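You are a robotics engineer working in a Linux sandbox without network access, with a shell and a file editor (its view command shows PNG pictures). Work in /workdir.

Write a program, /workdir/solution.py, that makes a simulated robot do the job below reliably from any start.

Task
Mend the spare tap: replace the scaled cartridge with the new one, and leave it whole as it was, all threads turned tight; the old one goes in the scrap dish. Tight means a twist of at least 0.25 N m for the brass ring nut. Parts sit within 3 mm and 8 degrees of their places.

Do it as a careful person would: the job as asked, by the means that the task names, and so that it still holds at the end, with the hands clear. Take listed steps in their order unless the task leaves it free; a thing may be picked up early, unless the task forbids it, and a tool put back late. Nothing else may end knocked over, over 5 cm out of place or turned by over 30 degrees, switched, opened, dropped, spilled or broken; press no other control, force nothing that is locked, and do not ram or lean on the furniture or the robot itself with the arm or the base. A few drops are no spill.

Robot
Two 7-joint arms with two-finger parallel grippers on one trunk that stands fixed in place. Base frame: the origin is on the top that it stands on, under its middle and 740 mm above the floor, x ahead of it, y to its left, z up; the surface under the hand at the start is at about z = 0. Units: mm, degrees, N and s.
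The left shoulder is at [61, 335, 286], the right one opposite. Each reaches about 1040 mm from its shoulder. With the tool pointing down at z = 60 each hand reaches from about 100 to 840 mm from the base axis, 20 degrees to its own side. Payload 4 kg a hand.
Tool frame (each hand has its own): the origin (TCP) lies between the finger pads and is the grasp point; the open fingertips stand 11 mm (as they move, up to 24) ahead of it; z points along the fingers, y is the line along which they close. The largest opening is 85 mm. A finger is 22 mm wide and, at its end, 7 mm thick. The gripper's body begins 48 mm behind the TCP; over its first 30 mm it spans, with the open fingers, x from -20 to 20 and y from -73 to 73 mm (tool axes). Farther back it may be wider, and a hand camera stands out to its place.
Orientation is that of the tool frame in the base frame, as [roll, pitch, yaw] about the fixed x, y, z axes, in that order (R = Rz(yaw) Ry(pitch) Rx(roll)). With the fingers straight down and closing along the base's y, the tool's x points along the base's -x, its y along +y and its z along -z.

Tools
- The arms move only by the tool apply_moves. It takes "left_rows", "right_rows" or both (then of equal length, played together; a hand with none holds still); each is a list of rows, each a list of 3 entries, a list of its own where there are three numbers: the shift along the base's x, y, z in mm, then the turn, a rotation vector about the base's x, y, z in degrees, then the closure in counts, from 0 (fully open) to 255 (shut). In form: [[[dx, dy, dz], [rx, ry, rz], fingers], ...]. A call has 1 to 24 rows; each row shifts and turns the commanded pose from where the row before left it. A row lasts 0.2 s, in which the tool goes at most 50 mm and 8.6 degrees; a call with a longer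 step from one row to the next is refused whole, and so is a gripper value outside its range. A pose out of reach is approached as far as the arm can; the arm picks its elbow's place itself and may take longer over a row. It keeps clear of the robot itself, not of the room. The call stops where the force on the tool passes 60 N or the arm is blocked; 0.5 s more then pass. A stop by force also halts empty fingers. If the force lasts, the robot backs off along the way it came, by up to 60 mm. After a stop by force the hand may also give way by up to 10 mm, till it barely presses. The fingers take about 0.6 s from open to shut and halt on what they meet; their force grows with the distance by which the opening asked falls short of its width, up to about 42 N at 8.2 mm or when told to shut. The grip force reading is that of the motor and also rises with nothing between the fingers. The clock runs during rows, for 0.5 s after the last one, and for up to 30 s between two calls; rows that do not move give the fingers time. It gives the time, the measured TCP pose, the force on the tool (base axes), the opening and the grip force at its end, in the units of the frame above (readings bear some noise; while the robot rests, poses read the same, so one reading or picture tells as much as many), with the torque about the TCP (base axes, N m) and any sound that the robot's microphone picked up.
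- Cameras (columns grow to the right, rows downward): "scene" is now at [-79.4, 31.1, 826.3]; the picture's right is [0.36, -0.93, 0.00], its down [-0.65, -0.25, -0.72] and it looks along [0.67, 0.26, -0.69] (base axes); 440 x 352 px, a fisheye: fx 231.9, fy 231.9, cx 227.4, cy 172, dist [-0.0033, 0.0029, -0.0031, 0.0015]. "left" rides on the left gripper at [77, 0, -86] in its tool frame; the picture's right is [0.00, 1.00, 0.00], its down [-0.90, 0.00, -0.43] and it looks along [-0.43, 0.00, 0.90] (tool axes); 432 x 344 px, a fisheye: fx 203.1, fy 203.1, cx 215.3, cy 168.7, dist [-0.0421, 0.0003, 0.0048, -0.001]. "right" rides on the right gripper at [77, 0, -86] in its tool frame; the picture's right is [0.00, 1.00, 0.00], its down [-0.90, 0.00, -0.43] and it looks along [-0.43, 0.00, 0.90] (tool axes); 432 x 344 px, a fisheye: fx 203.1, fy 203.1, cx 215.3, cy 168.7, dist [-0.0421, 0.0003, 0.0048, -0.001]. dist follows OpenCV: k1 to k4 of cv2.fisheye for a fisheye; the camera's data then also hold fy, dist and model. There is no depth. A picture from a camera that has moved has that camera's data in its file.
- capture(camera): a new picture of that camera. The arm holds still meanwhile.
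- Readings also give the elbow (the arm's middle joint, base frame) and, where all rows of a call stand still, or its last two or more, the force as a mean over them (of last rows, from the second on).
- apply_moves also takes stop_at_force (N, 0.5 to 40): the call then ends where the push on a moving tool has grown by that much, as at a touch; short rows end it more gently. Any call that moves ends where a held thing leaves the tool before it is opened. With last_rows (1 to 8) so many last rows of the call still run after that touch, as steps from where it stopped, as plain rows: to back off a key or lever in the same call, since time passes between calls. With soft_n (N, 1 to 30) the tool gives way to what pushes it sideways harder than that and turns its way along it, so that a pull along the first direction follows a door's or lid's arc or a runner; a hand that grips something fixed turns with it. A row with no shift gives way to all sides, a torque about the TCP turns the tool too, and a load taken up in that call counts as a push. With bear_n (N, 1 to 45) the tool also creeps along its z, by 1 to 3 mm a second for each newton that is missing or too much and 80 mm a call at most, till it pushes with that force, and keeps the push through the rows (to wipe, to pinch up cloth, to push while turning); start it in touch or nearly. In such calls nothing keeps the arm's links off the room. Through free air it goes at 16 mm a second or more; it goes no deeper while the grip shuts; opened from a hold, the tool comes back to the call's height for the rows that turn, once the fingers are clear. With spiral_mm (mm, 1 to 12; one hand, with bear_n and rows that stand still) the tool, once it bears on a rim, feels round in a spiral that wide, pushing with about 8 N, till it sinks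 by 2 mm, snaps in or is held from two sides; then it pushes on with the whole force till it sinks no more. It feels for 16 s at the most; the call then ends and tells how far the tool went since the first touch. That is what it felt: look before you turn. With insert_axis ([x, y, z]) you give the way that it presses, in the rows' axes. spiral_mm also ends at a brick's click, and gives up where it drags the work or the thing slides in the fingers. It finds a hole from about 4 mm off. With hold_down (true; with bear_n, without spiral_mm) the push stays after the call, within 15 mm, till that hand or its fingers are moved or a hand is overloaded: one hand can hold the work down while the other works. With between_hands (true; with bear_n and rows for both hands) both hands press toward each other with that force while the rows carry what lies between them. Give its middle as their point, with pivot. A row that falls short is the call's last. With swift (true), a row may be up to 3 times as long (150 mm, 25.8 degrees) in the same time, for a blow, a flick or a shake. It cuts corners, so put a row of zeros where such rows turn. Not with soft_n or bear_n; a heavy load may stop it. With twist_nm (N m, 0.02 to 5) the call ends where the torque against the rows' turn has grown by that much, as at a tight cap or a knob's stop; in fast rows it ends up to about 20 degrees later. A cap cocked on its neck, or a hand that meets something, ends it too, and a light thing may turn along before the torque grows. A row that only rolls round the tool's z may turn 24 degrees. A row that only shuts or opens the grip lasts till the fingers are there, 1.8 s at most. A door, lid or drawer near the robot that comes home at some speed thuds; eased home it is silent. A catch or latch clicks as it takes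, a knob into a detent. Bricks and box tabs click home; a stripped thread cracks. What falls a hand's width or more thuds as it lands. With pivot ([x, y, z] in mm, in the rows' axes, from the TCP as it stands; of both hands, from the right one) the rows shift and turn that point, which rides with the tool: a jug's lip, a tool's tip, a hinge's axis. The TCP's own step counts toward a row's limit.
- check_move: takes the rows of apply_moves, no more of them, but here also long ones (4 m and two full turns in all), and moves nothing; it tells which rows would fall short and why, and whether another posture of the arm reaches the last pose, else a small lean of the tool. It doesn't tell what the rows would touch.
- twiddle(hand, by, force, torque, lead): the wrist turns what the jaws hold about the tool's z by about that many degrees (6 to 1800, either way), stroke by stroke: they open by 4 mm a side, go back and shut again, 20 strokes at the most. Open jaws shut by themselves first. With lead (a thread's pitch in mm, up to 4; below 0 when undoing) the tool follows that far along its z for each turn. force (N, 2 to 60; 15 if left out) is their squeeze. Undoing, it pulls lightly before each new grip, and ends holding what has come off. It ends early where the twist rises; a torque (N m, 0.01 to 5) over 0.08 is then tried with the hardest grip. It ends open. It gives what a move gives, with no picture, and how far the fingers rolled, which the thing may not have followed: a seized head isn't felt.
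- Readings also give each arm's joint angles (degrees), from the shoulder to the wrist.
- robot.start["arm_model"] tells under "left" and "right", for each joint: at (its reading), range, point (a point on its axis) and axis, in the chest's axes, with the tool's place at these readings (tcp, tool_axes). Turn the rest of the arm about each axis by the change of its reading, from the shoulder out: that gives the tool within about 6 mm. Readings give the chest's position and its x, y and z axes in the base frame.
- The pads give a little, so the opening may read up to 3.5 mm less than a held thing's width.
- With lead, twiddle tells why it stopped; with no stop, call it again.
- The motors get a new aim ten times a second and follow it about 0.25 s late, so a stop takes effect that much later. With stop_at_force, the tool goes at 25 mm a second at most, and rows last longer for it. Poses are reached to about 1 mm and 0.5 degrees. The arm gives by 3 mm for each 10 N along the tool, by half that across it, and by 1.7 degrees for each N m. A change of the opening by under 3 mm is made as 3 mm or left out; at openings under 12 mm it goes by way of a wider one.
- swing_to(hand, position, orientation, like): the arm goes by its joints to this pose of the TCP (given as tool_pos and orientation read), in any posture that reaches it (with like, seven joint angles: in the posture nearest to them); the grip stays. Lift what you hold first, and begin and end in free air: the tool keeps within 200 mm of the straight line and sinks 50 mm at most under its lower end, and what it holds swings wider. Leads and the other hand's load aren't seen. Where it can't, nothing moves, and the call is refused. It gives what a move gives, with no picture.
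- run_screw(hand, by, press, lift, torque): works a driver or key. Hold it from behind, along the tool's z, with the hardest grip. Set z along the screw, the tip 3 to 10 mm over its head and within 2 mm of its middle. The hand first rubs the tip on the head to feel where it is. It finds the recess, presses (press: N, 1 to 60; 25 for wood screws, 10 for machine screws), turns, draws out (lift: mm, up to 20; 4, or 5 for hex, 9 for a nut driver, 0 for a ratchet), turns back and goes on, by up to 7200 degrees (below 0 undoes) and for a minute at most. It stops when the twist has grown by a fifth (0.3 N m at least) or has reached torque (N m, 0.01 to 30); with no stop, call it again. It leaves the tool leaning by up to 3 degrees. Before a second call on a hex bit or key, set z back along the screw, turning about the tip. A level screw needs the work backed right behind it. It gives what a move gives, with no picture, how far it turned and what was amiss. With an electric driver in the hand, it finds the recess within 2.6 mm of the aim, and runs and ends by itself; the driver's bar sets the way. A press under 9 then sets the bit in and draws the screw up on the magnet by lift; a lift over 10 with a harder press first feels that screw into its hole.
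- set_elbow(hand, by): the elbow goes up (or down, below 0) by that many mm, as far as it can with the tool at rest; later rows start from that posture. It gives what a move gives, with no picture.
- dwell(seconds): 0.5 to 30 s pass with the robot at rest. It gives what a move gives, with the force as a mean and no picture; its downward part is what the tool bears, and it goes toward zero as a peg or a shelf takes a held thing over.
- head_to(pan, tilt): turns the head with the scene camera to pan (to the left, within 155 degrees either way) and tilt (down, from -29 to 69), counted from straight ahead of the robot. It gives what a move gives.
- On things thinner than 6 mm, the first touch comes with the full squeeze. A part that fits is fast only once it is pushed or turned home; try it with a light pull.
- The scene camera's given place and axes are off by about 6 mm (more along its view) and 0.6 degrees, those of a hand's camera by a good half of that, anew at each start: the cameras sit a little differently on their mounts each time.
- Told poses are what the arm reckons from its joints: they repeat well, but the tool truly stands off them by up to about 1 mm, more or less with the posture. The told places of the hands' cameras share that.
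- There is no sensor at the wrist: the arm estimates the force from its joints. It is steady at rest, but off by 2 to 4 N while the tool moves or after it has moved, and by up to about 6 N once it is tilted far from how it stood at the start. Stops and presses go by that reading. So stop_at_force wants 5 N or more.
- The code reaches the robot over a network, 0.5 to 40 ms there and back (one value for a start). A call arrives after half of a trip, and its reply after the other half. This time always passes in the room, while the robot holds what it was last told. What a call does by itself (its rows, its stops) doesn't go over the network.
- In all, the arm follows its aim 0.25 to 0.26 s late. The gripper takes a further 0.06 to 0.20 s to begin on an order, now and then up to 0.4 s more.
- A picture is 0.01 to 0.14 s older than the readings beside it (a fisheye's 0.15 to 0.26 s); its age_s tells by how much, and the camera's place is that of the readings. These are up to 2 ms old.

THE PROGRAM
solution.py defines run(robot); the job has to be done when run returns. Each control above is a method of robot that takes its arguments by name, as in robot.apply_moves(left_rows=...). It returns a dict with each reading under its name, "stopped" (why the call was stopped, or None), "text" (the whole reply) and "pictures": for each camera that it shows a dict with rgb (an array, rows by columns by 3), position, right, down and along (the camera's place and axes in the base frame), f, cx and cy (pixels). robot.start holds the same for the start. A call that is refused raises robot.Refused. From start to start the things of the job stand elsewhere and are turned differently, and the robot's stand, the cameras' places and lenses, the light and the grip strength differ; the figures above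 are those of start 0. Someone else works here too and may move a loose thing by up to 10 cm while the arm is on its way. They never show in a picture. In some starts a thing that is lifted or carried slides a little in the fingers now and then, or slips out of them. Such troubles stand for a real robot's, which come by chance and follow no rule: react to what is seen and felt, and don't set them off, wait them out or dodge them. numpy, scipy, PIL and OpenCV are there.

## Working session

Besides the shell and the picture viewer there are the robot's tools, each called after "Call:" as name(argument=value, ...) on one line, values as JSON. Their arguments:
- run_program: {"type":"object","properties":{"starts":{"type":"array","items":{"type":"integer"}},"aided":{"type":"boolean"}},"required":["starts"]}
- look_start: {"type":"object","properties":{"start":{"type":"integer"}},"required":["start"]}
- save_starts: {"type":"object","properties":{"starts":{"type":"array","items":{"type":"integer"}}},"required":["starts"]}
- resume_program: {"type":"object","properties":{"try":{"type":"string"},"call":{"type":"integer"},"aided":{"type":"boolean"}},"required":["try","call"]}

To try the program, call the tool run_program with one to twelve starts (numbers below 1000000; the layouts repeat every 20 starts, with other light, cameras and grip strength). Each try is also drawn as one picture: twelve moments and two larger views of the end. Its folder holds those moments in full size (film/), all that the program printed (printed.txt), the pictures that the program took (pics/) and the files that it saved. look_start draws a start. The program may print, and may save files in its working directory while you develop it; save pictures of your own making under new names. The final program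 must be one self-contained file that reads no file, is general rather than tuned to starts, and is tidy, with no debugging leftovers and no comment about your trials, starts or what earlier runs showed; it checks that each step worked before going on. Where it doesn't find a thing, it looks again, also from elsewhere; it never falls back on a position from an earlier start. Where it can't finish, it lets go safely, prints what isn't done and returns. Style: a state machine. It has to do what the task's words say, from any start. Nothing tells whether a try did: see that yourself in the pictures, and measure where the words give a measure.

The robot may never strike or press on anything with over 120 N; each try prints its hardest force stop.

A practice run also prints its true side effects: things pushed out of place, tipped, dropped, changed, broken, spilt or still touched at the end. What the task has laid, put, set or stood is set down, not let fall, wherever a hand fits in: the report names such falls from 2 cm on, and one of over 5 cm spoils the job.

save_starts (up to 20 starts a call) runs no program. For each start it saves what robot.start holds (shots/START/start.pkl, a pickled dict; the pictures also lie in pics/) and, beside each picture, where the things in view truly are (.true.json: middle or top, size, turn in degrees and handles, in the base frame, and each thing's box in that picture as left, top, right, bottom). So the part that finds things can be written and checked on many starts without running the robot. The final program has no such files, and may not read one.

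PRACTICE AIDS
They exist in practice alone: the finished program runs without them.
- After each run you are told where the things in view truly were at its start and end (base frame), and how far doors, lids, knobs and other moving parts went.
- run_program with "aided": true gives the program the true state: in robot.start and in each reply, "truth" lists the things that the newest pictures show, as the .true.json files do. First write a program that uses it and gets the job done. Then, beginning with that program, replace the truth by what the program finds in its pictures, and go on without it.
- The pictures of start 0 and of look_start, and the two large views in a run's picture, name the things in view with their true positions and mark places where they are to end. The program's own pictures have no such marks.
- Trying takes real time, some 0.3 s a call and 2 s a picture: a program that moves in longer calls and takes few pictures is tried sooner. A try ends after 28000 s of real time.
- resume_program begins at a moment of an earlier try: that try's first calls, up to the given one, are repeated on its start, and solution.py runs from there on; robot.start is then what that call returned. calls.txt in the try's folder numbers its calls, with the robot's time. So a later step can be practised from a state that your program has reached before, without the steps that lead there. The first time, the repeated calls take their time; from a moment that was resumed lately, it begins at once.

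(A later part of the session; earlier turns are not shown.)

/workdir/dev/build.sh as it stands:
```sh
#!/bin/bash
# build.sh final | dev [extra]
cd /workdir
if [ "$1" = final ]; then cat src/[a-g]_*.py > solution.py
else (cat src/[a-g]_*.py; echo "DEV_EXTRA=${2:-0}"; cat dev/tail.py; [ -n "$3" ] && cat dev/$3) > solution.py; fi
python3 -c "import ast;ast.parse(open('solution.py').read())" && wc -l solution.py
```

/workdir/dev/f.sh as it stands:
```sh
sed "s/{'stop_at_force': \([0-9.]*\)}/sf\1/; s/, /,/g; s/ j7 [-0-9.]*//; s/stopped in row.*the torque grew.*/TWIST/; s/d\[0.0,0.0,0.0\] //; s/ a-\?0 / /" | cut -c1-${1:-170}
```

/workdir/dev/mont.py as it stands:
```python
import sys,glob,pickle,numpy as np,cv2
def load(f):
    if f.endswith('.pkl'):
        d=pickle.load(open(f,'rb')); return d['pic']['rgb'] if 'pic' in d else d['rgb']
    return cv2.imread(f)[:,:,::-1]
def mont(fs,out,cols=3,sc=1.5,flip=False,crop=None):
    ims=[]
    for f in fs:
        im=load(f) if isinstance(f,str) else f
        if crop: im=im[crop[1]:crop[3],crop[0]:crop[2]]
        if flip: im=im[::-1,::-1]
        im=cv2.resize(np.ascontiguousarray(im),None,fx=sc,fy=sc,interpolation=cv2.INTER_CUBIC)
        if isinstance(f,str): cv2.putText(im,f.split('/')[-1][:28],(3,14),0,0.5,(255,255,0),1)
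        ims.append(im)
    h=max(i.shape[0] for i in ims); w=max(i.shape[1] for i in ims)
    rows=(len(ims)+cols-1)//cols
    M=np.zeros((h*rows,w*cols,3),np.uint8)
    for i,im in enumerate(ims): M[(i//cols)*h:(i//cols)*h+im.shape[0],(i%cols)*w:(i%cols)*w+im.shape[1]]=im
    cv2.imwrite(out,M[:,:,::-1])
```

```bash
cd /workdir && cat src/d_parts.py src/e_room.py
```

```text
# ---------------------------------------------------------------- loose things

@dataclass(frozen=True)
class Part:
    name: str
    width: float    # of its round body
    length: float   # of that body
    height: float   # in all
    hold: float     # the TCP's height over its foot
    seat: float     # its foot's height in the whole tap
    entered: float  # with its foot below this height it has found its way on
    crown: float    # the height, in the whole tap, at which the fingertips meet it
    span: float     # their opening for that


HANDLE = Part("handle", 48, 24, 36, 25, 131, 142, 156, 14)
DOME = Part("dome cover", 52, 38, 38, 32, 92, 108, 128.5, 36)
NUT = Part("ring nut", 47, 26, 26, 25, 96, 110, 122, 30)
OLD = Part("scaled cartridge", 35, 40, 66, 49.5, 80, 96, 146, 0)
NEW = Part("new cartridge", 35, 40, 66, 44, 80, 96, 146, 0)

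THREAD_PITCH, THREAD_LENGTH = 1.5, 4.5
LEVER_LENGTH, LEVER_WIDTH = 93.0, 22.0
LEVER_GRIP = np.array([80.0, 0.0, 18.0])    # from the middle of the hub
DISH_SIZE, DISH_RIM, DISH_FLOOR = (130.0, 110.0), 25.0, 4.0


@dataclass
class Pose:
    """Where a part rests: the point under its body, its yaw, and its roll from upright about that yaw."""
    part: Part
    ground: np.ndarray
    yaw: float = 0.0
    roll: float = 0.0
    score: float = 1.0

    @property
    def lying(self):
        return self.roll % 180 != 0

    @property
    def middle(self):
        return self.ground + UP * (self.part.width if self.lying else self.part.length) / 2

    @property
    def axes(self):
        propped = 0.0 if self.part is not HANDLE or self.roll == 0 else 9.0 if self.lying else -6.0
        return turn("z", self.yaw) @ turn("y", propped) @ turn("x", self.roll)

    @property
    def thickness(self):
        """What the jaws close on."""
        return self.part.length if self.lying and self.part is HANDLE else self.part.width

    @property
    def hold(self):
        """The TCP's height over the ground.  The old cartridge is taken low down, as its roll is hard to see."""
        return self.part.width / 2 + 10 if self.lying or self.part is OLD and self.ground[2] < OLD.seat else self.part.hold

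    @property
    def top(self):
        return self.ground[2] + (self.part.width if self.lying else self.part.height)

    def grip(self, phi, tilt):
        """Where the TCP goes to hold the part with the tool at these angles."""
        depth = self.ground[2] + self.hold - self.middle[2]
        return self.middle - max(depth, fingertip(self.thickness) - 6 if tilt else 0) * tool_axes(phi, tilt)[:, 2]

    def matches(self, other):
        """Whether a grip that suits one pose suits the other."""
        turned = abs(wrap(self.yaw - other.yaw)) if self.lying or self.part is HANDLE else 0.0
        return self.roll == other.roll and turned < 20 and apart(self.ground, other.ground) < 12

    def points(self, local):
        """Points given from the part's foot in its own axes."""
        return self.middle + (local - UP * self.part.length / 2) @ self.axes.T


def open_for(pose):
    """The opening with which the fingers come down round a part."""
    return 85.0 if pose.part is OLD else min(pose.thickness + 30, 85.0)


@dataclass
class Dish:
    place: np.ndarray
    yaw: float


def find_dish(views):
    """The red dish, or None."""
    red = table_layer(views, "red", DISH_RIM - 5)
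    score, middle, yaw = find_rectangle(red, 1.0 - red, DISH_SIZE, 9.0)
    return Dish(at(middle, DISH_FLOOR), yaw) if score > 0.35 else None


def holds_something(view, dish):
    """Whether a patch of the dish's floor is covered."""
    points = TABLE.points(DISH_FLOOR + 12)[TABLE.box(dish.place, dish.yaw, np.array(DISH_SIZE) - 40)]
    return (view.read(view.red, points) < 0.3).sum() * TABLE.cell ** 2 > 400


def ring(radius, z):
    return np.array([radius * heading(angle) + z * UP for angle in range(0, 360, 12)])


def lathe(*profile):
    """Points on a turned surface, from its (radius, height) profile going up the outside, with their normals."""
    points, normals = [], []
    for (r0, z0), (r1, z1) in zip(profile, profile[1:]):
        points += [ring(r0, z0), ring(r1, z1)]
        normals += [ring(z1 - z0, r0 - r1) / np.hypot(r1 - r0, z1 - z0)] * 2
    return np.concatenate(points), np.concatenate(normals)


@dataclass
class Looks:
    """What tells a part in a picture."""
    colour: str         # a colour class of View
    rolls: tuple        # the ways it can come to rest
    body: tuple         # from lathe
    extras: tuple = ()  # more convex pieces in that colour
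    holes: tuple = ()   # convex pieces that may show any colour
    mark: tuple = ()    # a layer of View, points where it is high and points where it is low
    marked: tuple = ()  # the rolls in which the mark shows
    mirror: bool = False


LEVER = np.array([(x, y, z + rise) for x, z in ((22, 15), (LEVER_LENGTH, 30)) for y in (-11, 11) for rise in (0, 5)], float)
HUB = lathe((0, 0), (24, 0), (24, 18), (22, 21), (14, 23), (0, 24))
CAP = lathe((0, 0), (26, 0), (26, 27), (23, 33), (13, 38))
CARTRIDGE = lathe((0, 0), (17.5, 0), (17.5, 40), (0, 40))
STEM = (np.vstack([ring(12, 40), ring(12, 48)]), np.vstack([ring(4.5, 48), ring(4.5, 66)]))
RED_DOT, BLUE_DOT = (ring(0.8, 23.3) + [0, side, 0] for side in (-4, 4))
LOOKS = {
    HANDLE: Looks("grey", (0, 90, 180, 270), HUB, (LEVER,), (), ("ruddy", RED_DOT, BLUE_DOT), (0,), True),
    DOME: Looks("grey", (0, 90, 180), CAP, (), (ring(14, 38),), ("shade", ring(16, 37), ring(10, 38)), (0, 180), True),
    NUT: Looks("brass", (0, 90, 180), lathe((0, 0), (23.5, 0), (23.5, 26), (0, 26)), (), (ring(13.5, 26),),
               ("shade", ring(15, 26), ring(10, 26)), (0, 180)),
    OLD: Looks("mottled", (0, 90), CARTRIDGE, STEM),
    NEW: Looks("blue", (0, 90), CARTRIDGE, (), STEM, ("grey", np.vstack([ring(7, 46), ring(2, 57)])[::2], ring(15, 30)), (0, 90)),
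}


class Patch:
    """A piece of a picture laid on a level plane, where a part's outline is tried against its colour."""

    LEVEL, RADIUS, CELL, RIM = 20.0, 135.0, 1.25, 11.0

    def __init__(self, view, part, middle, hidden):
        self.view, self.looks = view, LOOKS[part]
        self.grid = Grid(middle - self.RADIUS, middle + self.RADIUS, self.CELL)
        points = self.grid.points(self.LEVEL)
        seen = view.shows(points) & ~hidden[TABLE.index(points)]
        colour = view.read(getattr(view, self.looks.colour), points)
        self.inside, self.outside = (np.where(seen, colour, np.float32(unseen)) for unseen in (0.65, 0.15))

    def paint(self, pieces, rim=0.0):
        """A mask of what these convex pieces cover, and of a rim round them."""
        eye, mask = self.view.place, np.zeros(self.inside.shape, np.uint8)
        for piece in pieces:
            flat = eye + (piece - eye) * ((self.LEVEL - eye[2]) / (piece[:, 2:] - eye[2]))
            hull = cv2.convexHull(np.rint((flat[:, :2] - self.grid.low)[:, ::-1] * 16 / self.CELL).astype(np.int32))
            cv2.fillConvexPoly(mask, hull, 1, cv2.LINE_8, 4)
            if rim:
                cv2.polylines(mask, [hull], True, 1, int(2 * rim / self.CELL), cv2.LINE_8, 4)
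        return mask

    def cover(self, pose):
        """Masks of where the part would show its colour in this pose, and of its surroundings."""
        looks = self.looks
        body = pose.points(looks.body[0])
        if looks.mirror:    # where chrome mirrors the table it looks like the table
            normals, rays = looks.body[1] @ pose.axes.T, body - self.view.place
            facing = (rays * normals).sum(axis=1)
            upward = rays[:, 2] - 2 * facing * normals[:, 2] > -0.25 * np.linalg.norm(rays, axis=1)
            body = body[(facing < 0) & (upward | (looks.body[1][:, 2] < -0.9))]
        pieces = [body] + [pose.points(piece) for piece in looks.extras]
        cover, holes = self.paint(pieces), self.paint([pose.points(piece) for piece in looks.holes])
        return cover if pose.lying else cover & ~holes, self.paint(pieces, self.RIM) & ~cover & ~holes

    def score(self, pose):
        """How well this pose explains the picture, from 0 to 1."""
        cover, around = self.cover(pose)
        marked = 0.4
        if pose.roll in self.looks.marked:
            layer, *spots = self.looks.mark
            high, low = self.view.read(getattr(self.view, layer), pose.points(np.array(spots)))
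            marked = float(np.tanh(np.maximum(high - low, 0) / 0.4).mean())
        return cv2.mean(self.inside, cover)[0] * (1 - cv2.mean(self.outside, around)[0]) ** 2 * (0.7 + 0.3 * marked)

    def refine(self, pose, steps):
        """Shift and turn the pose while its score grows."""
        best = self.score(pose)
        moves = [(heading(angle), 0.0) for angle in range(0, 360, 90)]
        if pose.lying or pose.part is HANDLE:
            moves += [(np.zeros(3), 2.0), (np.zeros(3), -2.0)]
        for step in steps:
            for _ in range(5):
                tries = [replace(pose, ground=pose.ground + step * shift, yaw=pose.yaw + step * spin) for shift, spin in moves]
                scores = [self.score(other) for other in tries]
                if max(scores) <= best:
                    break
                best, pose = max(scores), tries[np.argmax(scores)]
        return replace(pose, score=best)


def blobs(view, part, hidden, within):
    """Places on the table where the part's colour stands out from what is around it."""
    points = TABLE.points(Patch.LEVEL)
    colour = view.read(getattr(view, LOOKS[part].colour), points) * (view.shows(points) & ~hidden)
    spread = part.width / 4 / TABLE.cell
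    peak = (cv2.GaussianBlur(colour, (0, 0), 1.2 * spread) - 1.5 * cv2.GaussianBlur(colour, (0, 0), 3 * spread)) * within
    for _ in range(4):
        cell = np.unravel_index(peak.argmax(), peak.shape)
        if peak[cell] < 0.03:
            return
        yield points[cell]
        peak[TABLE.disc(points[cell], 30)] = 0


def find_poses(view, part, hidden, within, floor):
    """The poses of a part that the picture bears out, the likeliest first.

    hidden, within and floor are layers on TABLE: what something else covers in this view,
    where to look, and how high a part would rest.
    """
    found = []
    for blob in blobs(view, part, hidden, within):
        patch = Patch(view, part, blob, hidden)
        for roll in LOOKS[part].rolls:
            pose = Pose(part, at(blob, floor[TABLE.index(blob)]), 0.0, roll)
            rise = pose.middle[2] + (8 if LOOKS[part].mirror else 0) - Patch.LEVEL
            pose.ground[:2] += (view.place - blob)[:2] * rise / (view.place[2] - Patch.LEVEL)
            yaws = range(0, 360, 15) if pose.lying or part is HANDLE else [0]
            pose = patch.refine(max((replace(pose, yaw=float(yaw)) for yaw in yaws), key=patch.score), (5, 2.5))
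            if pose.score > 0.25:
                found.append(patch.refine(pose, (1.2, 0.6)))
    return sorted(found, key=lambda pose: -pose.score)


def changed(view, before):
    """The cells of TABLE near which two views from the same place differ."""
    points = TABLE.points(Patch.LEVEL)
    steps = [view.read(getattr(view, name), points) - before.read(getattr(before, name), points)
             for name in ("shade", "ruddy", "sallow")]
    change = sum(np.abs(step - cv2.GaussianBlur(step, (0, 0), 10)) for step in steps)
    return cv2.GaussianBlur(change, (0, 0), 2.5) > 0.1

# ---------------------------------------------------------------- room for the hand

SHOULDER = np.array([61.0, -335.0, 286.0])
MIRROR = np.array([1.0, -1.0, 1.0])
WRIST_BACK, WRIST_NEAR, WRIST_FAR = 310.0, 270.0, 700.0
ROLL_RANGE = 140.0
TRAVEL, WALL = 215.0, 900.0


def outward(place):
    return np.degrees(np.arctan2(place[..., 1] - SHOULDER[1], place[..., 0] - SHOULDER[0]))


def unwound(phi, place):
    """The same direction, counted as the wrist can roll to it at this place."""
    return outward(place) + wrap(phi - outward(place))


def in_reach(places, phi, tilt=0.0):
    wrist = places - WRIST_BACK * tool_axes(phi, tilt)[:, 2]
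    span = np.linalg.norm(wrist - SHOULDER, axis=-1)
    return (span > WRIST_NEAR) & (span < WRIST_FAR) & (np.abs(wrap(phi - outward(wrist))) < ROLL_RANGE)


def hand_points(opening):
    """Points on the outside of the gripper, its camera and the wrist, in tool axes."""
    half, tip = opening / 2, fingertip(opening - 25)
    rings = [(11, half, tip), (11, half + 9, tip), (11, half + 16, -10), (20, half + 31, -35), (20, 73, -60)]
    points = [(sx * x, sy * y, z) for x, y, z in rings for sx in (-1, 1) for sy in (-1, 1)]
    points += [(x, y, -78) for x in (55, 80, 108) for y in (-25, 0, 25)]
    points += [(*(55 * heading(angle)[:2]), z) for z in range(-80, -380, -30) for angle in range(0, 360, 45)]
    return np.array(points, float)


def bare_in(view):
    """Which cells of TABLE this view shows, and which of them look like the wood around them."""
    points = TABLE.points(0)
    seen = view.shows(points)
    wood = (view.read(view.wood, points) > 0.5) & seen
    ruddy = view.read(view.ruddy, points)
    usual = ruddy
    for _ in range(2):
        weight = (wood & (ruddy > usual - 0.04)).astype(np.float32)
        usual = cv2.GaussianBlur(ruddy * weight, (0, 0), 20) / (cv2.GaussianBlur(weight, (0, 0), 20) + 1e-4)
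    bare = wood & (ruddy > usual - 0.075)
    return seen, morph(bare | ~seen, cv2.MORPH_ERODE, 12) & seen


def morph(cells, operation, size):
    return cv2.morphologyEx(cells.astype(np.uint8), operation, np.ones((int(size / TABLE.cell) | 1,) * 2, np.uint8)) > 0


def distance_from(cells):
    return np.minimum(cv2.distanceTransform((~cells).astype(np.uint8), cv2.DIST_L2, 5), 100) * TABLE.cell


class Table:
    """Where the table is bare, where a part would rest on a board, and how high the scenery stands.

    A large patch that no view shows as wood is taken for something tall, and all
    beyond the table's edges for a wall.
    """

    def __init__(self, views):
        seen, bare = np.sum([bare_in(view) for view in views], axis=0)
        self.bare, glimpsed = (morph(cv2.medianBlur(cells.astype(np.uint8), 3), cv2.MORPH_OPEN, 20)
                               for cells in (bare >= np.maximum(0.5 * seen, 1), bare >= 1))
        self.floor = PLATE_TOP * (morph(morph(~self.bare, cv2.MORPH_OPEN, 64), cv2.MORPH_DILATE, 24) & ~self.bare)
        large = morph(morph(~glimpsed, cv2.MORPH_OPEN, 156), cv2.MORPH_DILATE, 120) & morph(~self.bare, cv2.MORPH_OPEN, 100)
        large = morph(large, cv2.MORPH_DILATE, 16) & ~self.bare
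        self.height = np.minimum(265.0, 30.0 * large + 3.0 * distance_from(~large))
        inside = np.pad(np.outer(self.bare.sum(axis=1) > 20, self.bare.sum(axis=0) > 12)[1:-1, 1:-1], 1)
        self.height[morph(~inside, cv2.MORPH_DILATE, 48)] = WALL
        for column in (SHOULDER, SHOULDER * MIRROR, np.array([-20.0, 0.0])):
            self.height[TABLE.box(column, 0, (130, 130))] = WALL


class Room:
    """How high things stand on the table, and how far the hand keeps from them."""

    LEVELS = np.array([0.0, 12.0, 22.0, 45.0, 75.0, 110.0, 150.0, 200.0, 270.0])

    def __init__(self, table, tap, dish, poses):
        self.height = np.maximum(table.height, 20.0 * ~table.bare)
        for pose in poses:
            part = pose.part
            self.add_box(pose.points(UP * part.height / 2), pose.yaw,
                         (part.width, part.height if pose.lying else part.width), max(part.height, part.width) + 8)
            if part is HANDLE:
                self.add_box(pose.ground + LEVER_LENGTH / 2 * heading(pose.yaw), pose.yaw, (LEVER_LENGTH, 24), 36)
        self.tap, self.screens = tap, self.height.copy()
        self.add_box(tap.plate_middle(), tap.yaw, PLATE_SIZE, PLATE_TOP)
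        self.add_box(tap.place + 70 * heading(tap.yaw), tap.yaw, (140, 38), 98)
        self.add_box(tap.place, tap.yaw, (58, 58), 148)
        self.add_box(dish.place, dish.yaw, DISH_SIZE, DISH_RIM)
        self.gaps = np.dstack([distance_from(self.height > level) for level in self.LEVELS])

    def add_box(self, middle, yaw, size, height):
        inside = TABLE.box(middle, yaw, size)
        self.height[inside] = np.maximum(self.height[inside], height)

    def hidden_from(self, eye, clear=None):
        """The cells of TABLE on which something stands between this eye and a loose part.

        Round a place known to be clear, only the tap counts.
        """
        points = TABLE.points(Patch.LEVEL)
        hidden = np.zeros(points.shape[:2], bool)
        for z in np.arange(36.0, min(eye[2] - 20, 270), 10.0):
            hidden |= self.screens[TABLE.index(points + (eye - points) * (z - Patch.LEVEL) / (eye[2] - Patch.LEVEL))] >= z
        if clear is not None:
            hidden &= ~TABLE.disc(clear, 30)
        return hidden | self.tap.hides(eye, points)

    def gap(self, points):
        """The least level distance of these points from what stands as high as they do."""
        level = np.maximum(np.searchsorted(self.LEVELS, points[..., 2]) - 1, 0)
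        return self.gaps[(*TABLE.index(points), level)].min(axis=-1)

    def hand_gap(self, places, phi, tilt, opening):
        """That distance for the hand at these places; below zero where the arm does not reach them."""
        gap = self.gap(places[..., None, :] + hand_points(opening) @ tool_axes(phi, tilt).T)
        above = places * [1, 1, 0] + TRAVEL * UP
        return np.where(in_reach(places, phi, tilt) & in_reach(above, phi, tilt), np.minimum(gap, 35.0), -100.0)

    def free_spots(self, pose, facing, tilts, near):
        """Places on the table to set a held part down, each with a phi, the best first.

        The part's yaw is phi + facing.  The hand needs room there at each of the
        tilts, and room to take the part up again from above.
        """
        part = pose.part
        spots = TABLE.points(0)[::3, ::3].reshape(-1, 3)
        around = self.gap(spots[:, None]) - part.width / 2
        spots, around = spots[around > 12], around[around > 12]
        way = near + np.linspace(0, 1, 12)[:, None] * (spots[:, None] - near)
        detour = np.minimum(self.gap(way * [1, 1, 0] + 160 * UP) - 45, 25)
        worth = np.minimum(around, 55) + detour - 0.04 * np.linalg.norm((spots - near)[:, :2], axis=1)
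        grips, choices = spots + pose.hold * UP, []
        for phi in np.arange(0.0, 360.0, 15.0):
            again = [phi + facing + 180] if part is HANDLE else [phi] if pose.lying else [phi, phi + 90]
            room = np.min([self.hand_gap(grips, phi, tilt, part.width + 16) for tilt in tilts]
                          + [self.hand_gap(grips, side, 0, part.width + 30) for side in again], axis=0)
            if part is HANDLE:
                lever = np.array([50.0, 75.0, 100.0])[:, None] * heading(phi + facing)
                room = np.minimum(room, self.gap(spots[:, None] + lever) - 12)
            total = worth + 2 * room - 0.03 * np.abs(wrap(again[0] - outward(spots)))
            choices += [(total[i], spots[i], phi) for i in np.argsort(-total)[:40:8] if room[i] > (8 if any(tilts) else 3)]
        return [(spot, phi) for _, spot, phi in sorted(choices, key=lambda choice: -choice[0])]
```

```bash
cd /workdir && cat src/f_hand.py; cat dev/v.py; ls runs | tail -3
```

```text
# ---------------------------------------------------------------- the hands

class Dropped(Trouble):
    """The part has left the fingers."""


STILL = (np.zeros(3), np.zeros(3))


def hand_state(reply, side):
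    axes = Rotation.from_euler("xyz", reply[side + "_orientation"], degrees=True).as_matrix()
    return np.array(reply[side + "_tool_pos"], float), axes, reply[side + "_grip_width"]


def leg(start, end, count):
    """Even (shift, turn) steps from one (place, phi, tilt) to another."""
    frames = [tool_axes(*angles) for angles in np.linspace(start[1:], end[1:], count + 1)]
    return [((end[0] - start[0]) / count, Rotation.from_matrix(after @ before.T).as_rotvec(degrees=True))
            for before, after in zip(frames, frames[1:])]


class Hand:
    """One arm: it moves, grips, feels, listens and looks."""

    def __init__(self, robot, side):
        self.robot, self.side = robot, side
        self.mount = np.zeros(6)
        self.closure = 0
        self.loaded = False
        self.sounds = ""
        self.tilt = 0.0
        place, wrist = np.array(robot.start[side + "_tool_pos"]), robot.start[side + "_joint angles"][6]
        self.phi = outward(place) + wrist if side == "right" else -outward(place * MIRROR) - wrist
        self.take_in(robot.start)

    def take_in(self, reply):
        self.place, self.axes, self.opening = hand_state(reply, self.side)
        if self.axes[2, 2] < -0.3:
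            self.phi += wrap(bearing(self.axes[:, 1]) + 90 - self.phi)
        self.twist = reply[self.side + "_ft_torque"][2]
        self.sounds += " ".join(line for line in reply.get("text", "").splitlines() if "heard" in line)

    def rows(self, steps):
        return {self.side + "_rows": [[shift.tolist(), spin.tolist(), self.closure] for shift, spin in steps]}

    def play(self, steps, **guard):
        """Run (shift, turn) steps.  Tells whether a guard stopped them."""
        while steps:
            batch, steps = steps[:24], steps[24:]
            reply = self.robot.apply_moves(**self.rows(batch), **guard)
            self.phi += sum(spin[2] for _, spin in batch) / 2
            self.take_in(reply)
            stopped = reply["stopped"] or ""
            if self.loaded and (self.opening < 4 or "left the tool" in stopped):
                self.loaded = False
                raise Dropped("the part slipped out of the fingers")
            if "left the tool" in stopped:
                done = re.search(r"row (\d+)", stopped)
                steps = batch[max(int(done[1]), 1) if done else 1:] + steps
            elif stopped and not guard:
                raise Trouble(f"the arm was stopped: {stopped}")
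            elif stopped:
                return True
        return False

    def reaches(self, *poses):
        """Whether the arm can pass these (place, phi, tilt) one after the other."""
        poses = [(self.place, self.phi, self.tilt), *poses]
        steps = [step for start, end in zip(poses, poses[1:]) for step in leg(start, end, 3)]
        return "fall short" not in self.robot.check_move(**self.rows(steps))["text"]

    def rest(self, rows=2, **guard):
        return self.play([STILL] * rows, **guard)

    def slide(self, shift, step=10.0, settle=2, **guard):
        count = int(np.ceil(np.linalg.norm(shift) / step))
        return self.play([(shift / count, np.zeros(3))] * count + [STILL] * settle, **guard)

    def nudge(self, rise, step=4.0, **guard):
        return self.slide(rise * UP, step, 0, **guard)

    def roll(self, angle, step=8.0, **guard):
        """Turn about the tool's own axis; positive is anticlockwise as seen from the wrist."""
        count = max(1, int(np.ceil(abs(angle) / step)))
        axis = UP if self.tilt == 0 else -self.axes[:, 2]
        return self.play([(np.zeros(3), axis * angle / count)] * count, **guard)

    def go(self, place, phi=None, tilt=None, step=40.0, settle=2):
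        """Go straight to a pose, from free air."""
        phi = self.phi if phi is None else phi
        self.tilt = self.tilt if tilt is None else tilt
        for _ in range(2):
            start = (self.place, self.phi, np.degrees(np.arctan2(-self.axes[:, 2] @ heading(self.phi), -self.axes[2, 2])))
            askew = Rotation.from_matrix(tool_axes(*start[1:]) @ self.axes.T).as_rotvec(degrees=True)
            swing = np.hypot(phi - self.phi, self.tilt - start[2]) + np.linalg.norm(askew)
            count = int(np.ceil(max(np.linalg.norm(place - self.place) / step, swing / 7.5, 1)))
            spread = min(int(np.linalg.norm(askew)) + 1, count)
            self.play([(shift, spin + askew / spread * (k < spread))
                       for k, (shift, spin) in enumerate(leg(start, (place, phi, self.tilt), count))] + [STILL] * settle)
            self.phi = phi + wrap(self.phi - phi) if self.tilt > -70 else phi
            if np.linalg.norm(place - self.place) < 8:
                return
        raise Trouble("the arm cannot reach its aim")

    def rise(self, z=TRAVEL):
        if self.place[2] < z - 3:
            self.go(at(self.place, z), step=25.0, settle=0)

    def travel(self, place, phi, tilt=0.0):
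        """Go to a pose over the top of everything on the table, upright where the arm's reach allows."""
        self.rise()
        above, phi = at(place, max(place[2], TRAVEL)), unwound(phi, place)
        if self.tilt and in_reach(self.place, self.phi):
            self.go(self.place, tilt=0.0, settle=0)
        if tilt and in_reach(above, phi):
            self.go(above, phi, 0.0, settle=0)
        self.go(above, phi, tilt)
        if place[2] < TRAVEL:
            self.go(place, step=25.0)

    def lower(self, z, step=2.0, force=6.0):
        """Go down to z, or until something holds the hand up there.  Tells whether it did."""
        last = np.inf
        while self.place[2] > z + 0.5:
            if not self.nudge(z - self.place[2], step, stop_at_force=force):
                return False
            if self.place[2] > last - 1.5:
                return True
            last = self.place[2]
        return last < np.inf

    def open(self, width):
        self.loaded = False
        self.closure = int(np.clip(round(3 * (85.1 - width)), 0, 255))
        self.rest(1)

    def grip(self, width, more=2.2):
        """Shut the fingers.  Tells whether they met something of this width, or up to so much more."""
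        self.closure = 255
        self.rest(1)
        return -3.0 < self.opening - width < more

    def look(self):
        picture = self.robot.capture(camera=self.side)["pictures"][self.side]
        return View(picture, (self.place, self.axes, self.opening), self.mount)
import sys; sys.path.insert(0,'/workdir/dev')
from mont import *
import argparse
a=argparse.ArgumentParser(); a.add_argument('f',nargs='+'); a.add_argument('-o',default='pics/a.png'); a.add_argument('-c',type=int,default=3); a.add_argument('-s',type=float,default=1.3); a.add_argument('-n',action='store_true'); a.add_argument('-r',type=int,nargs=4)
x=a.parse_args(); mont(x.f,x.o,x.c,x.s,not x.n,x.r)
024_start115
024_start117
024_start119
```

```bash
cd /workdir && dev/build.sh dev 1
```

```text
1519 solution.py
```

Call:
run_program(starts=[11,109,112,101], aided=true)

```text
start 11: the program ran to its end; ended at 717 s after 505 calls; force stops 0; side effects: tap cartridge old was dropped, not set down; picture: runs/025_start11/film.png
truly, at the start (base frame, mm): spare mixer tap middle [271.0, 34.0, 52.0], turned -57.0 degrees; new cartridge middle [481.0, 168.0, 17.0], turned 62.0 degrees; chrome dome cover middle [252.0, 63.0, 111.0], turned -57.0 degrees; mixer handle middle [271.0, 34.0, 149.0], turned -57.0 degrees; scrap dish top [330.0, -275.0, 4.0], turned -84.0 degrees; spare tap leaflet middle [614.0, 16.0, 133.0], turned -91.0 degrees; scrap dish middle [330.0, -275.0, 13.0], turned -84.0 degrees; cartridge board middle [401.0, 263.0, 4.0], turned -114.0 degrees
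truly, at the end (base frame, mm): spare mixer tap middle [271.0, 34.0, 52.0], turned -57.0 degrees; new cartridge middle [481.0, 168.0, 17.0], turned 62.0 degrees; chrome dome cover middle [513.0, -322.0, 26.0], turned -120.0 degrees; mixer handle middle [413.0, -94.0, 18.0], turned 74.0 degrees; scaled cartridge middle [211.0, -142.0, 17.0], turned 130.0 degrees; scrap dish top [330.0, -275.0, 4.0], turned -84.0 degrees; mill crank middle [35.0, 175.0, 13.0], turned -178.0 degrees; coarse filter middle [35.0, -105.0, 30.0], turned -96.0 degrees; cartridge board middle [401.0, 263.0, 4.0], turned -114.0 degrees
park (dome cover): the part slipped out of the fingers
fetch (dome cover): the part slipped out of the fingers
scrap (scaled cartridge): the part slipped out of the fingers
fetch (scaled cartridge): the fingers cannot get round it
fetch (scaled cartridge): the fingers cannot get round it
fetch (scaled cartridge): it is out of reach
fetch (scaled cartridge): it is not where it was
fetch (scaled cartridge): it is not where it was
fetch (scaled cartridge): it is not where it was
fetch (scaled cartridge): it is not where it was
fetch (scaled cartridge): the fingers cannot get round it
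fetch (scaled cartridge): it is out of reach
fetch (scaled cartridge): it is out of reach
Not done: the handle is on the table.
Not done: the dome cover is on the table.
Not done: the ring nut is on the table.
Not done: the scaled cartridge is not found.
Not done: the new cartridge is on the table.
real 911 calls 503

start 109: the program ran to its end; ended at 635 s after 481 calls; force stops 1, the hardest at 60 N; side effects: none; picture: runs/025_start109/film.png
truly, at the start (base frame, mm): spare mixer tap middle [401.0, -9.0, 52.0], turned -61.0 degrees; new cartridge middle [418.0, 194.0, 41.0], turned -103.0 degrees; chrome dome cover middle [384.0, 21.0, 111.0], turned -61.0 degrees; mixer handle middle [401.0, -9.0, 149.0], turned -61.0 degrees; scrap dish top [354.0, -232.0, 4.0], turned -72.0 degrees; scrap dish middle [354.0, -232.0, 13.0], turned -72.0 degrees; cartridge board middle [361.0, 215.0, 4.0], turned -90.0 degrees; spare tap leaflet middle [640.0, -24.0, 133.0], turned -93.0 degrees
truly, at the end (base frame, mm): spare mixer tap middle [401.0, -9.0, 52.0], turned -61.0 degrees; new cartridge middle [418.0, 194.0, 41.0], turned -103.0 degrees; brass ring nut middle [150.0, -8.0, 13.0], turned 169.0 degrees; chrome dome cover middle [224.0, 100.0, 19.0], turned -105.0 degrees; mixer handle middle [231.0, -114.0, 18.0], turned -125.0 degrees; scaled cartridge middle [265.0, -159.0, 17.0], turned -159.0 degrees; scrap dish top [354.0, -233.0, 4.0], turned -73.0 degrees; cartridge board middle [361.0, 215.0, 4.0], turned -90.0 degrees; spare tap leaflet middle [640.0, -24.0, 133.0], turned -93.0 degrees
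park (handle): the part slipped out of the fingers
scrap (scaled cartridge): the part slipped out of the fingers
fetch (scaled cartridge): the fingers cannot get round it
fetch (scaled cartridge): the fingers cannot get round it
fetch (scaled cartridge): the arm was stopped: stopped in row 1 (right hand): the force on the tool passed its limit at 60 N (the readings are from after the stop); the commanded pose is now the measured one
fetch (scaled cartridge): it is not where it was
fetch (scaled cartridge): it is out of reach
fetch (scaled cartridge): it is not where it was
fetch (scaled cartridge): it is not where it was
fetch (scaled cartridge): the fingers cannot get round it
fetch (scaled cartridge): it is out of reach
fetch (scaled cartridge): it is not where it was
Not done: the handle is on the table.
Not done: the dome cover is on the table.
Not done: the ring nut is on the table.
Not done: the scaled cartridge is not found.
Not done: the new cartridge is on the table.
real 805 calls 479

start 112: the program ran to its end; ended at 755 s after 517 calls; force stops 0; side effects: none; picture: runs/025_start112/film.png
truly, at the start (base frame, mm): spare mixer tap middle [355.0, -12.0, 52.0], turned -46.0 degrees; new cartridge middle [305.0, 198.0, 41.0], turned 48.0 degrees; chrome dome cover middle [330.0, 13.0, 111.0], turned -46.0 degrees; mixer handle middle [354.0, -12.0, 149.0], turned -46.0 degrees; scrap dish top [284.0, -234.0, 4.0], turned -125.0 degrees; cartridge board middle [350.0, 228.0, 4.0], turned -58.0 degrees; spare tap leaflet middle [599.0, -41.0, 133.0], turned -90.0 degrees; scrap dish middle [284.0, -234.0, 13.0], turned -125.0 degrees
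truly, at the end (base frame, mm): spare mixer tap middle [354.0, -12.0, 52.0], turned -46.0 degrees; new cartridge middle [305.0, 198.0, 41.0], turned 48.0 degrees; brass ring nut middle [403.0, -332.0, 13.0], turned -9.0 degrees; chrome dome cover middle [199.0, -95.0, 19.0], turned -89.0 degrees; mixer handle middle [216.0, 89.0, 12.0], turned -118.0 degrees; scaled cartridge middle [286.0, -111.0, 17.0], turned -46.0 degrees; scrap dish top [284.0, -234.0, 4.0], turned -125.0 degrees; cartridge board middle [350.0, 228.0, 4.0], turned -58.0 degrees; spare tap leaflet middle [599.0, -41.0, 133.0], turned -90.0 degrees
take_off (handle): the part slipped out of the fingers
pick_off (handle): it is not on the tap
park (dome cover): the part slipped out of the fingers
scrap (scaled cartridge): the part slipped out of the fingers
fetch (scaled cartridge): the fingers cannot get round it
fetch (scaled cartridge): it is not where it was
fetch (scaled cartridge): the fingers cannot get round it
fetch (scaled cartridge): it is out of reach
fetch (scaled cartridge): it is not where it was
fetch (scaled cartridge): the fingers cannot get round it
fetch (scaled cartridge): it is not where it was
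fetch (scaled cartridge): the fingers cannot get round it
fetch (scaled cartridge): the fingers cannot get round it
fetch (scaled cartridge): it is out of reach
Not done: the handle is on the table.
Not done: the dome cover is on the table.
Not done: the ring nut is on the table.
Not done: the scaled cartridge is not found.
Not done: the new cartridge is on the table.
real 954 calls 515

start 101: the program ran to its end; ended at 714 s after 466 calls; force stops 0; side effects: none; picture: runs/025_start101/film.png
truly, at the start (base frame, mm): spare mixer tap middle [279.0, -74.0, 52.0], turned -59.0 degrees; new cartridge middle [307.0, 182.0, 41.0], turned -118.0 degrees; chrome dome cover middle [261.0, -44.0, 111.0], turned -59.0 degrees; mixer handle middle [279.0, -74.0, 149.0], turned -59.0 degrees; scrap dish top [292.0, -314.0, 4.0], turned -117.0 degrees; scrap dish middle [292.0, -314.0, 13.0], turned -117.0 degrees; spare tap leaflet middle [575.0, -144.0, 133.0], turned -94.0 degrees; cartridge board middle [330.0, 160.0, 4.0], turned -64.0 degrees
truly, at the end (base frame, mm): spare mixer tap middle [279.0, -74.0, 52.0], turned -59.0 degrees; new cartridge middle [261.0, -44.0, 113.0], turned -106.0 degrees; chrome dome cover middle [261.0, -44.0, 111.0], turned -56.0 degrees; mixer handle middle [282.0, -71.0, 149.0], turned -52.0 degrees; scaled cartridge middle [286.0, -313.0, 37.0], turned -85.0 degrees; scrap dish top [292.0, -314.0, 4.0], turned -117.0 degrees; cartridge board middle [331.0, 161.0, 4.0], turned -64.0 degrees; spare tap leaflet middle [575.0, -144.0, 133.0], turned -94.0 degrees; scrap dish middle [292.0, -314.0, 13.0], turned -117.0 degrees; coarse filter middle [-15.0, -205.0, 30.0], turned -95.0 degrees; mill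 crank middle [-15.0, 75.0, 13.0], turned -178.0 degrees
park (handle): the part slipped out of the fingers
take_off (scaled cartridge): the part slipped out of the fingers
fetch (new cartridge): it is out of reach
fetch (handle): the part slipped out of the fingers
The tap is mended.
real 990 calls 463
```

```bash
cd /workdir/runs/025_start112 && grep -n "INJECTED" log.txt; awk '/scrap:scaled/{f=1} f' log.txt | bash ../../dev/f.sh 210 | head -70; ls v*scaled*
```

```text
31:>>> INJECTED SLIP
123:>>> INJECTED SLIP
217 360 scrap:scaled d[-33.5,-238.7,0.0] a-109 g255  p [313.9,-105.9,215.1] F [0.3,0.3,1.0] Tz 0.06 w 0.0 STOP ['heard: thud','stopped in row 8 (right hand): the held thing left the tool; the commanded pose is 
>>> scrap (scaled cartridge): the part slipped out of the fingers
218 360 recover:scaled g207  p [313.9,-105.9,215.1] F [0.3,0.3,0.6] Tz 0.06 w 15.9  
219 362 search:scaled g0  p [313.9,-105.9,215.0] F [0.3,0.3,0.9] Tz 0.07 w 85.3  
220 365 search:scaled d[16.1,105.9,115.0] a-69 g0  p [330.1,0.1,330.5] F [-0.1,0.0,0.4] Tz 0.22 w 85.3  
   TRUE scaled cartridge [286.0,-111.0,17.0] yaw -46.0 tilt 90
   FOUND scaled cartridge [([80.6,-224.0,0.0],135,90,0.46),([88.3,-218.8,0.0],0,0,0.44),([73.9,125.3,0.0],125,90,0.37)] 0.2s
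222 370 search:scaled d[-80.1,-0.1,19.5] a160 g0  p [250.6,0.0,349.7] F [0.9,0.2,1.2] Tz 0.11 w 85.3  
   TRUE scaled cartridge [286.0,-111.0,17.0] yaw -46.0 tilt 90
   FOUND scaled cartridge [([458.4,-203.5,0.0],0,0,0.47),([33.1,123.9,0.0],25,90,0.46),([201.5,-66.0,0.0],-45,90,0.44)] 0.2s
224 373 search:scaled d[79.4,-230.0,0.3] a-50 g0  p [329.6,-230.4,350.1] F [1.2,0.5,0.8] Tz -0.01 w 85.3  
   TRUE scaled cartridge [286.0,-111.0,17.0] yaw -46.0 tilt 90
   FOUND scaled cartridge [([414.8,179.8,0.0],-45,90,0.45),([416.5,179.1,0.0],0,0,0.44),([614.9,-341.1,0.0],-140,90,0.43)] 0.2s
226 376 search:scaled d[0.4,420.4,-20.1] a50 g0  p [329.8,189.7,329.6] F [0.6,0.3,1.1] Tz 0.03 w 85.3  
   TRUE scaled cartridge [286.0,-111.0,17.0] yaw -46.0 tilt 90
   FOUND scaled cartridge [([641.2,304.9,0.0],96,90,0.46),([198.5,-62.7,0.0],-40,90,0.45),([637.0,303.0,0.0],0,0,0.45)] 0.2s
229 378 fetch:scaled g0  p [329.6,189.8,329.7] F [0.8,0.1,1.0] Tz 0.04 w 85.3  
230 383 fetch:scaled d[123.6,-377.6,-110.1] a-174 g0  p [454.2,-187.0,219.1] F [0.6,-0.2,1.5] Tz 0.17 w 85.3  
231 384 fetch:scaled d[5.2,-15.7,-4.6] a-7 g0  p [459.5,-202.3,215.0] F [0.4,-0.1,1.4] Tz 0.08 w 85.3  
232 386 fetch:scaled d[-1.1,-1.2,0.0] g0  p [458.6,-203.5,214.9] F [1.6,0.4,1.0] Tz 0.06 w 85.3  
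   TRUE scaled cartridge [286.0,-111.0,17.0] yaw -46.0 tilt 90
   FOUND scaled cartridge [([461.9,-91.7,0.0],-84,90,0.45),([467.8,-85.0,0.0],0,0,0.42),([433.7,-282.6,0.0],-22,90,0.27)] 0.2s
235 387 fetch:scaled g0  p [458.7,-203.5,214.9] F [1.5,0.4,1.1] Tz 0.06 w 85.3  
236 388 fetch:scaled g0  p [459.2,-202.9,215.0] F [0.7,-0.1,1.5] Tz 0.15 w 85.3  
237 390 fetch:scaled d[2.7,111.2,0.0] a17 g0  p [461.3,-91.9,215.2] F [-0.6,-1.5,0.7] Tz 0.08 w 85.3  
   TRUE scaled cartridge [286.0,-111.0,17.0] yaw -46.0 tilt 90
   FOUND scaled cartridge [([416.1,-76.5,8.0],-120,90,0.38),([417.9,-75.3,8.0],0,0,0.38),([318.7,-94.5,8.0],-135,90,0.37)] 0.2s
240 391 fetch:scaled g0  p [461.3,-92.0,215.3] F [-0.6,-0.7,1.0] Tz 0.1 w 85.3  
241 393 fetch:scaled d[-45.2,15.5,-0.3] a-36 g0  p [416.8,-76.8,214.4] F [0.1,-0.5,1.2] Tz 0.07 w 85.3  
   TRUE scaled cartridge [286.0,-111.0,17.0] yaw -46.0 tilt 90
   FOUND scaled cartridge [([392.4,-68.0,8.0],165,90,0.42),([393.3,-68.6,8.0],0,0,0.41),([305.8,-90.0,0.0],50,90,0.39)] 0.2s
244 394 fetch:scaled g0  p [416.8,-76.8,214.3] F [0.0,-0.3,1.1] Tz 0.09 w 85.3  
245 398 fetch:scaled d[-24.4,8.8,0.7] a105 g0  p [392.5,-67.8,214.7] F [1.6,-0.7,1.6] Tz 0.12 w 85.3  
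   TRUE scaled cartridge [286.0,-111.0,17.0] yaw -46.0 tilt 90
   FOUND scaled cartridge [([282.8,-118.4,0.0],159,90,0.5),([287.8,-115.3,0.0],0,0,0.41),([351.2,-147.1,0.0],152,90,0.35)] 0.1s
248 399 fetch:scaled g0  p [392.5,-67.8,214.6] F [1.7,-0.7,1.5] Tz 0.11 w 85.3  
249 400 fetch:scaled d[-109.7,-50.6,0.4] a-6 g0  p [283.1,-118.7,214.7] F [1.2,0.3,1.3] Tz 0.05 w 85.3  
   TRUE scaled cartridge [286.0,-111.0,17.0] yaw -46.0 tilt 90
   FOUND scaled cartridge [([420.2,-80.5,8.0],0,0,0.42),([421.0,-77.1,8.0],152,90,0.42),([226.9,-96.5,0.0],-34,90,0.4)] 0.2s
>>> fetch (scaled cartridge): the fingers cannot get round it
251 402 recover:scaled g0  p [283.1,-118.6,214.6] F [1.3,0.5,1.2] Tz 0.05 w 85.3  
252 402 search:scaled g0  p [283.2,-118.6,214.7] F [1.1,0.6,1.3] Tz 0.05 w 85.3  
253 404 search:scaled d[46.8,-111.4,135.3] a51 g0  p [330.1,-229.9,350.4] F [1.3,-0.2,1.0] Tz 0.1 w 85.3  
   TRUE scaled cartridge [286.0,-111.0,17.0] yaw -46.0 tilt 90
   FOUND scaled cartridge [([617.4,-344.2,0.0],0,0,0.43),([612.4,-337.2,0.0],154,90,0.43),([209.9,-119.9,0.0],0,0,0.4)] 0.2s
255 407 search:scaled d[-80.1,229.9,-0.4] a50 g0  p [249.6,0.1,348.8] F [1.7,-1.5,1.6] Tz 0.16 w 85.3  
   TRUE scaled cartridge [286.0,-111.0,17.0] yaw -46.0 tilt 90
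   FOUND scaled cartridge [([451.8,-208.4,0.0],97,90,0.53),([456.4,-204.5,0.0],0,0,0.47),([408.7,-283.1,0.0],85,90,0.39)] 0.2s
257 413 search:scaled d[80.4,-0.1,-18.8] a-160 g0  p [331.5,-0.1,329.6] F [-0.2,-0.1,0.5] Tz 0.1 w 85.3  
   TRUE scaled cartridge [286.0,-111.0,17.0] yaw -46.0 tilt 90
   FOUND scaled cartridge [([93.1,-220.3,0.0],11,90,0.45),([87.6,-219.5,0.0],0,0,0.44),([60.8,117.6,0.0],-50,90,0.42)] 0.2s
259 418 search:scaled d[-1.5,190.1,0.4] a160 g0  p [329.3,189.3,329.7] F [0.1,-1.0,0.8] Tz 0.12 w 85.3  
   TRUE scaled cartridge [286.0,-111.0,17.0] yaw -46.0 tilt 90
   FOUND scaled cartridge [([196.8,-63.0,0.0],-35,90,0.45),([197.9,-60.6,0.0],0,0,0.41),([358.5,-372.6,0.0],-48,90,0.37)] 0.2s
262 420 fetch:scaled g0  p [329.3,189.2,330.1] F [0.1,-0.6,0.5] Tz 0.11 w 85.3  
263 424 fetch:scaled d[122.5,-397.6,-115.1] a-162 g0  p [452.0,-209.9,215.1] F [-0.6,-1.4,0.5] Tz 0.09 w 85.3  
264 426 fetch:scaled d[-0.2,1.5,-0.1] g0  p [452.0,-207.8,215.2] F [0.3,-0.2,0.6] Tz 0.13 w 85.3  
   TRUE scaled cartridge [286.0,-111.0,17.0] yaw -46.0 tilt 90
   FOUND scaled cartridge [([424.3,-77.1,8.0],150,90,0.35),([427.6,-76.8,8.0],0,0,0.33),([366.7,-111.6,0.0],-120,90,0.3)] 0.2s
266 427 fetch:scaled d[-39.6,-5.4,30.0] g0  p [412.6,-213.3,245.2] F [0.8,0.6,0.7] Tz 0.03 w 85.3  
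   TRUE scaled cartridge [286.0,-111.0,17.0] yaw -46.0 tilt 90
   FOUND scaled cartridge [([422.1,-75.9,8.0],119,90,0.37),([413.1,-72.9,8.0],0,0,0.36)] 0.2s
>>> fetch (scaled cartridge): it is not where it was
268 428 recover:scaled g0  p [412.8,-213.3,245.0] F [0.8,0.6,0.7] Tz 0.02 w 85.3  
269 429 search:scaled g0  p [412.8,-213.3,245.1] F [1.0,0.5,0.8] Tz 0.02 w 85.3  
270 430 search:scaled g0  p [412.8,-212.9,244.9] F [0.4,-0.4,0.3] Tz 0.1 w 85.3  
271 434 search:scaled d[-82.8,-17.1,105.1] a113 g0  p [329.8,-230.5,351.2] F [1.3,-1.0,0.2] Tz 0.04 w 85.3  
   TRUE scaled cartridge [286.0,-111.0,17.0] yaw -46.0 tilt 90
   FOUND scaled cartridge [([413.0,175.4,0.0],136,90,0.47),([415.1,178.4,0.0],-46,90,0.46),([416.7,176.6,0.0],0,0,0.45)] 0.3s
273 438 search:scaled d[0.2,230.5,-21.2] a-110 g0  p [329.0,0.6,330.0] F [0.7,-1.5,1.4] Tz 0.07 w 85.3  
v208_take_off_scaled.pkl
v210_take_off_scaled.pkl
v212_take_off_scaled.pkl
v221_search_scaled.pkl
v223_search_scaled.pkl
v225_search_scaled.pkl
v227_search_scaled.pkl
v233_fetch_scaled.pkl
v238_fetch_scaled.pkl
v242_fetch_scaled.pkl
v246_fetch_scaled.pkl
v250_fetch_scaled.pkl
v254_search_scaled.pkl
v256_search_scaled.pkl
v258_search_scaled.pkl
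v260_search_scaled.pkl
v265_fetch_scaled.pkl
v267_fetch_scaled.pkl
v272_search_scaled.pkl
v274_search_scaled.pkl
v276_search_scaled.pkl
v278_search_scaled.pkl
v283_fetch_scaled.pkl
v289_fetch_scaled.pkl
v295_fetch_scaled.pkl
v301_fetch_scaled.pkl
v307_fetch_scaled.pkl
v309_fetch_scaled.pkl
v315_search_scaled.pkl
v317_search_scaled.pkl
v319_search_scaled.pkl
v321_search_scaled.pkl
v325_search_scaled.pkl
v327_search_scaled.pkl
v329_search_scaled.pkl
v331_search_scaled.pkl
v336_fetch_scaled.pkl
v342_fetch_scaled.pkl
v348_fetch_scaled.pkl
v353_fetch_scaled.pkl
v355_fetch_scaled.pkl
v359_search_scaled.pkl
v361_search_scaled.pkl
v363_search_scaled.pkl
v365_search_scaled.pkl
v370_fetch_scaled.pkl
v376_fetch_scaled.pkl
v383_fetch_scaled.pkl
v389_fetch_scaled.pkl
v395_fetch_scaled.pkl
v397_fetch_scaled.pkl
v403_search_scaled.pkl
v405_search_scaled.pkl
v407_search_scaled.pkl
v409_search_scaled.pkl
v414_fetch_scaled.pkl
v416_fetch_scaled.pkl
v421_search_scaled.pkl
v423_search_scaled.pkl
v425_search_scaled.pkl
v427_search_scaled.pkl
v433_fetch_scaled.pkl
v435_fetch_scaled.pkl
v441_fetch_scaled.pkl
v446_fetch_scaled.pkl
v452_fetch_scaled.pkl
v458_fetch_scaled.pkl
v464_search_scaled.pkl
v466_search_scaled.pkl
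v468_search_scaled.pkl
v470_search_scaled.pkl
v475_fetch_scaled.pkl
v481_fetch_scaled.pkl
v487_fetch_scaled.pkl
v492_fetch_scaled.pkl
v494_fetch_scaled.pkl
v496_fetch_scaled.pkl
v501_fetch_scaled.pkl
v503_fetch_scaled.pkl
v507_search_scaled.pkl
v509_search_scaled.pkl
v511_search_scaled.pkl
v513_search_scaled.pkl
```

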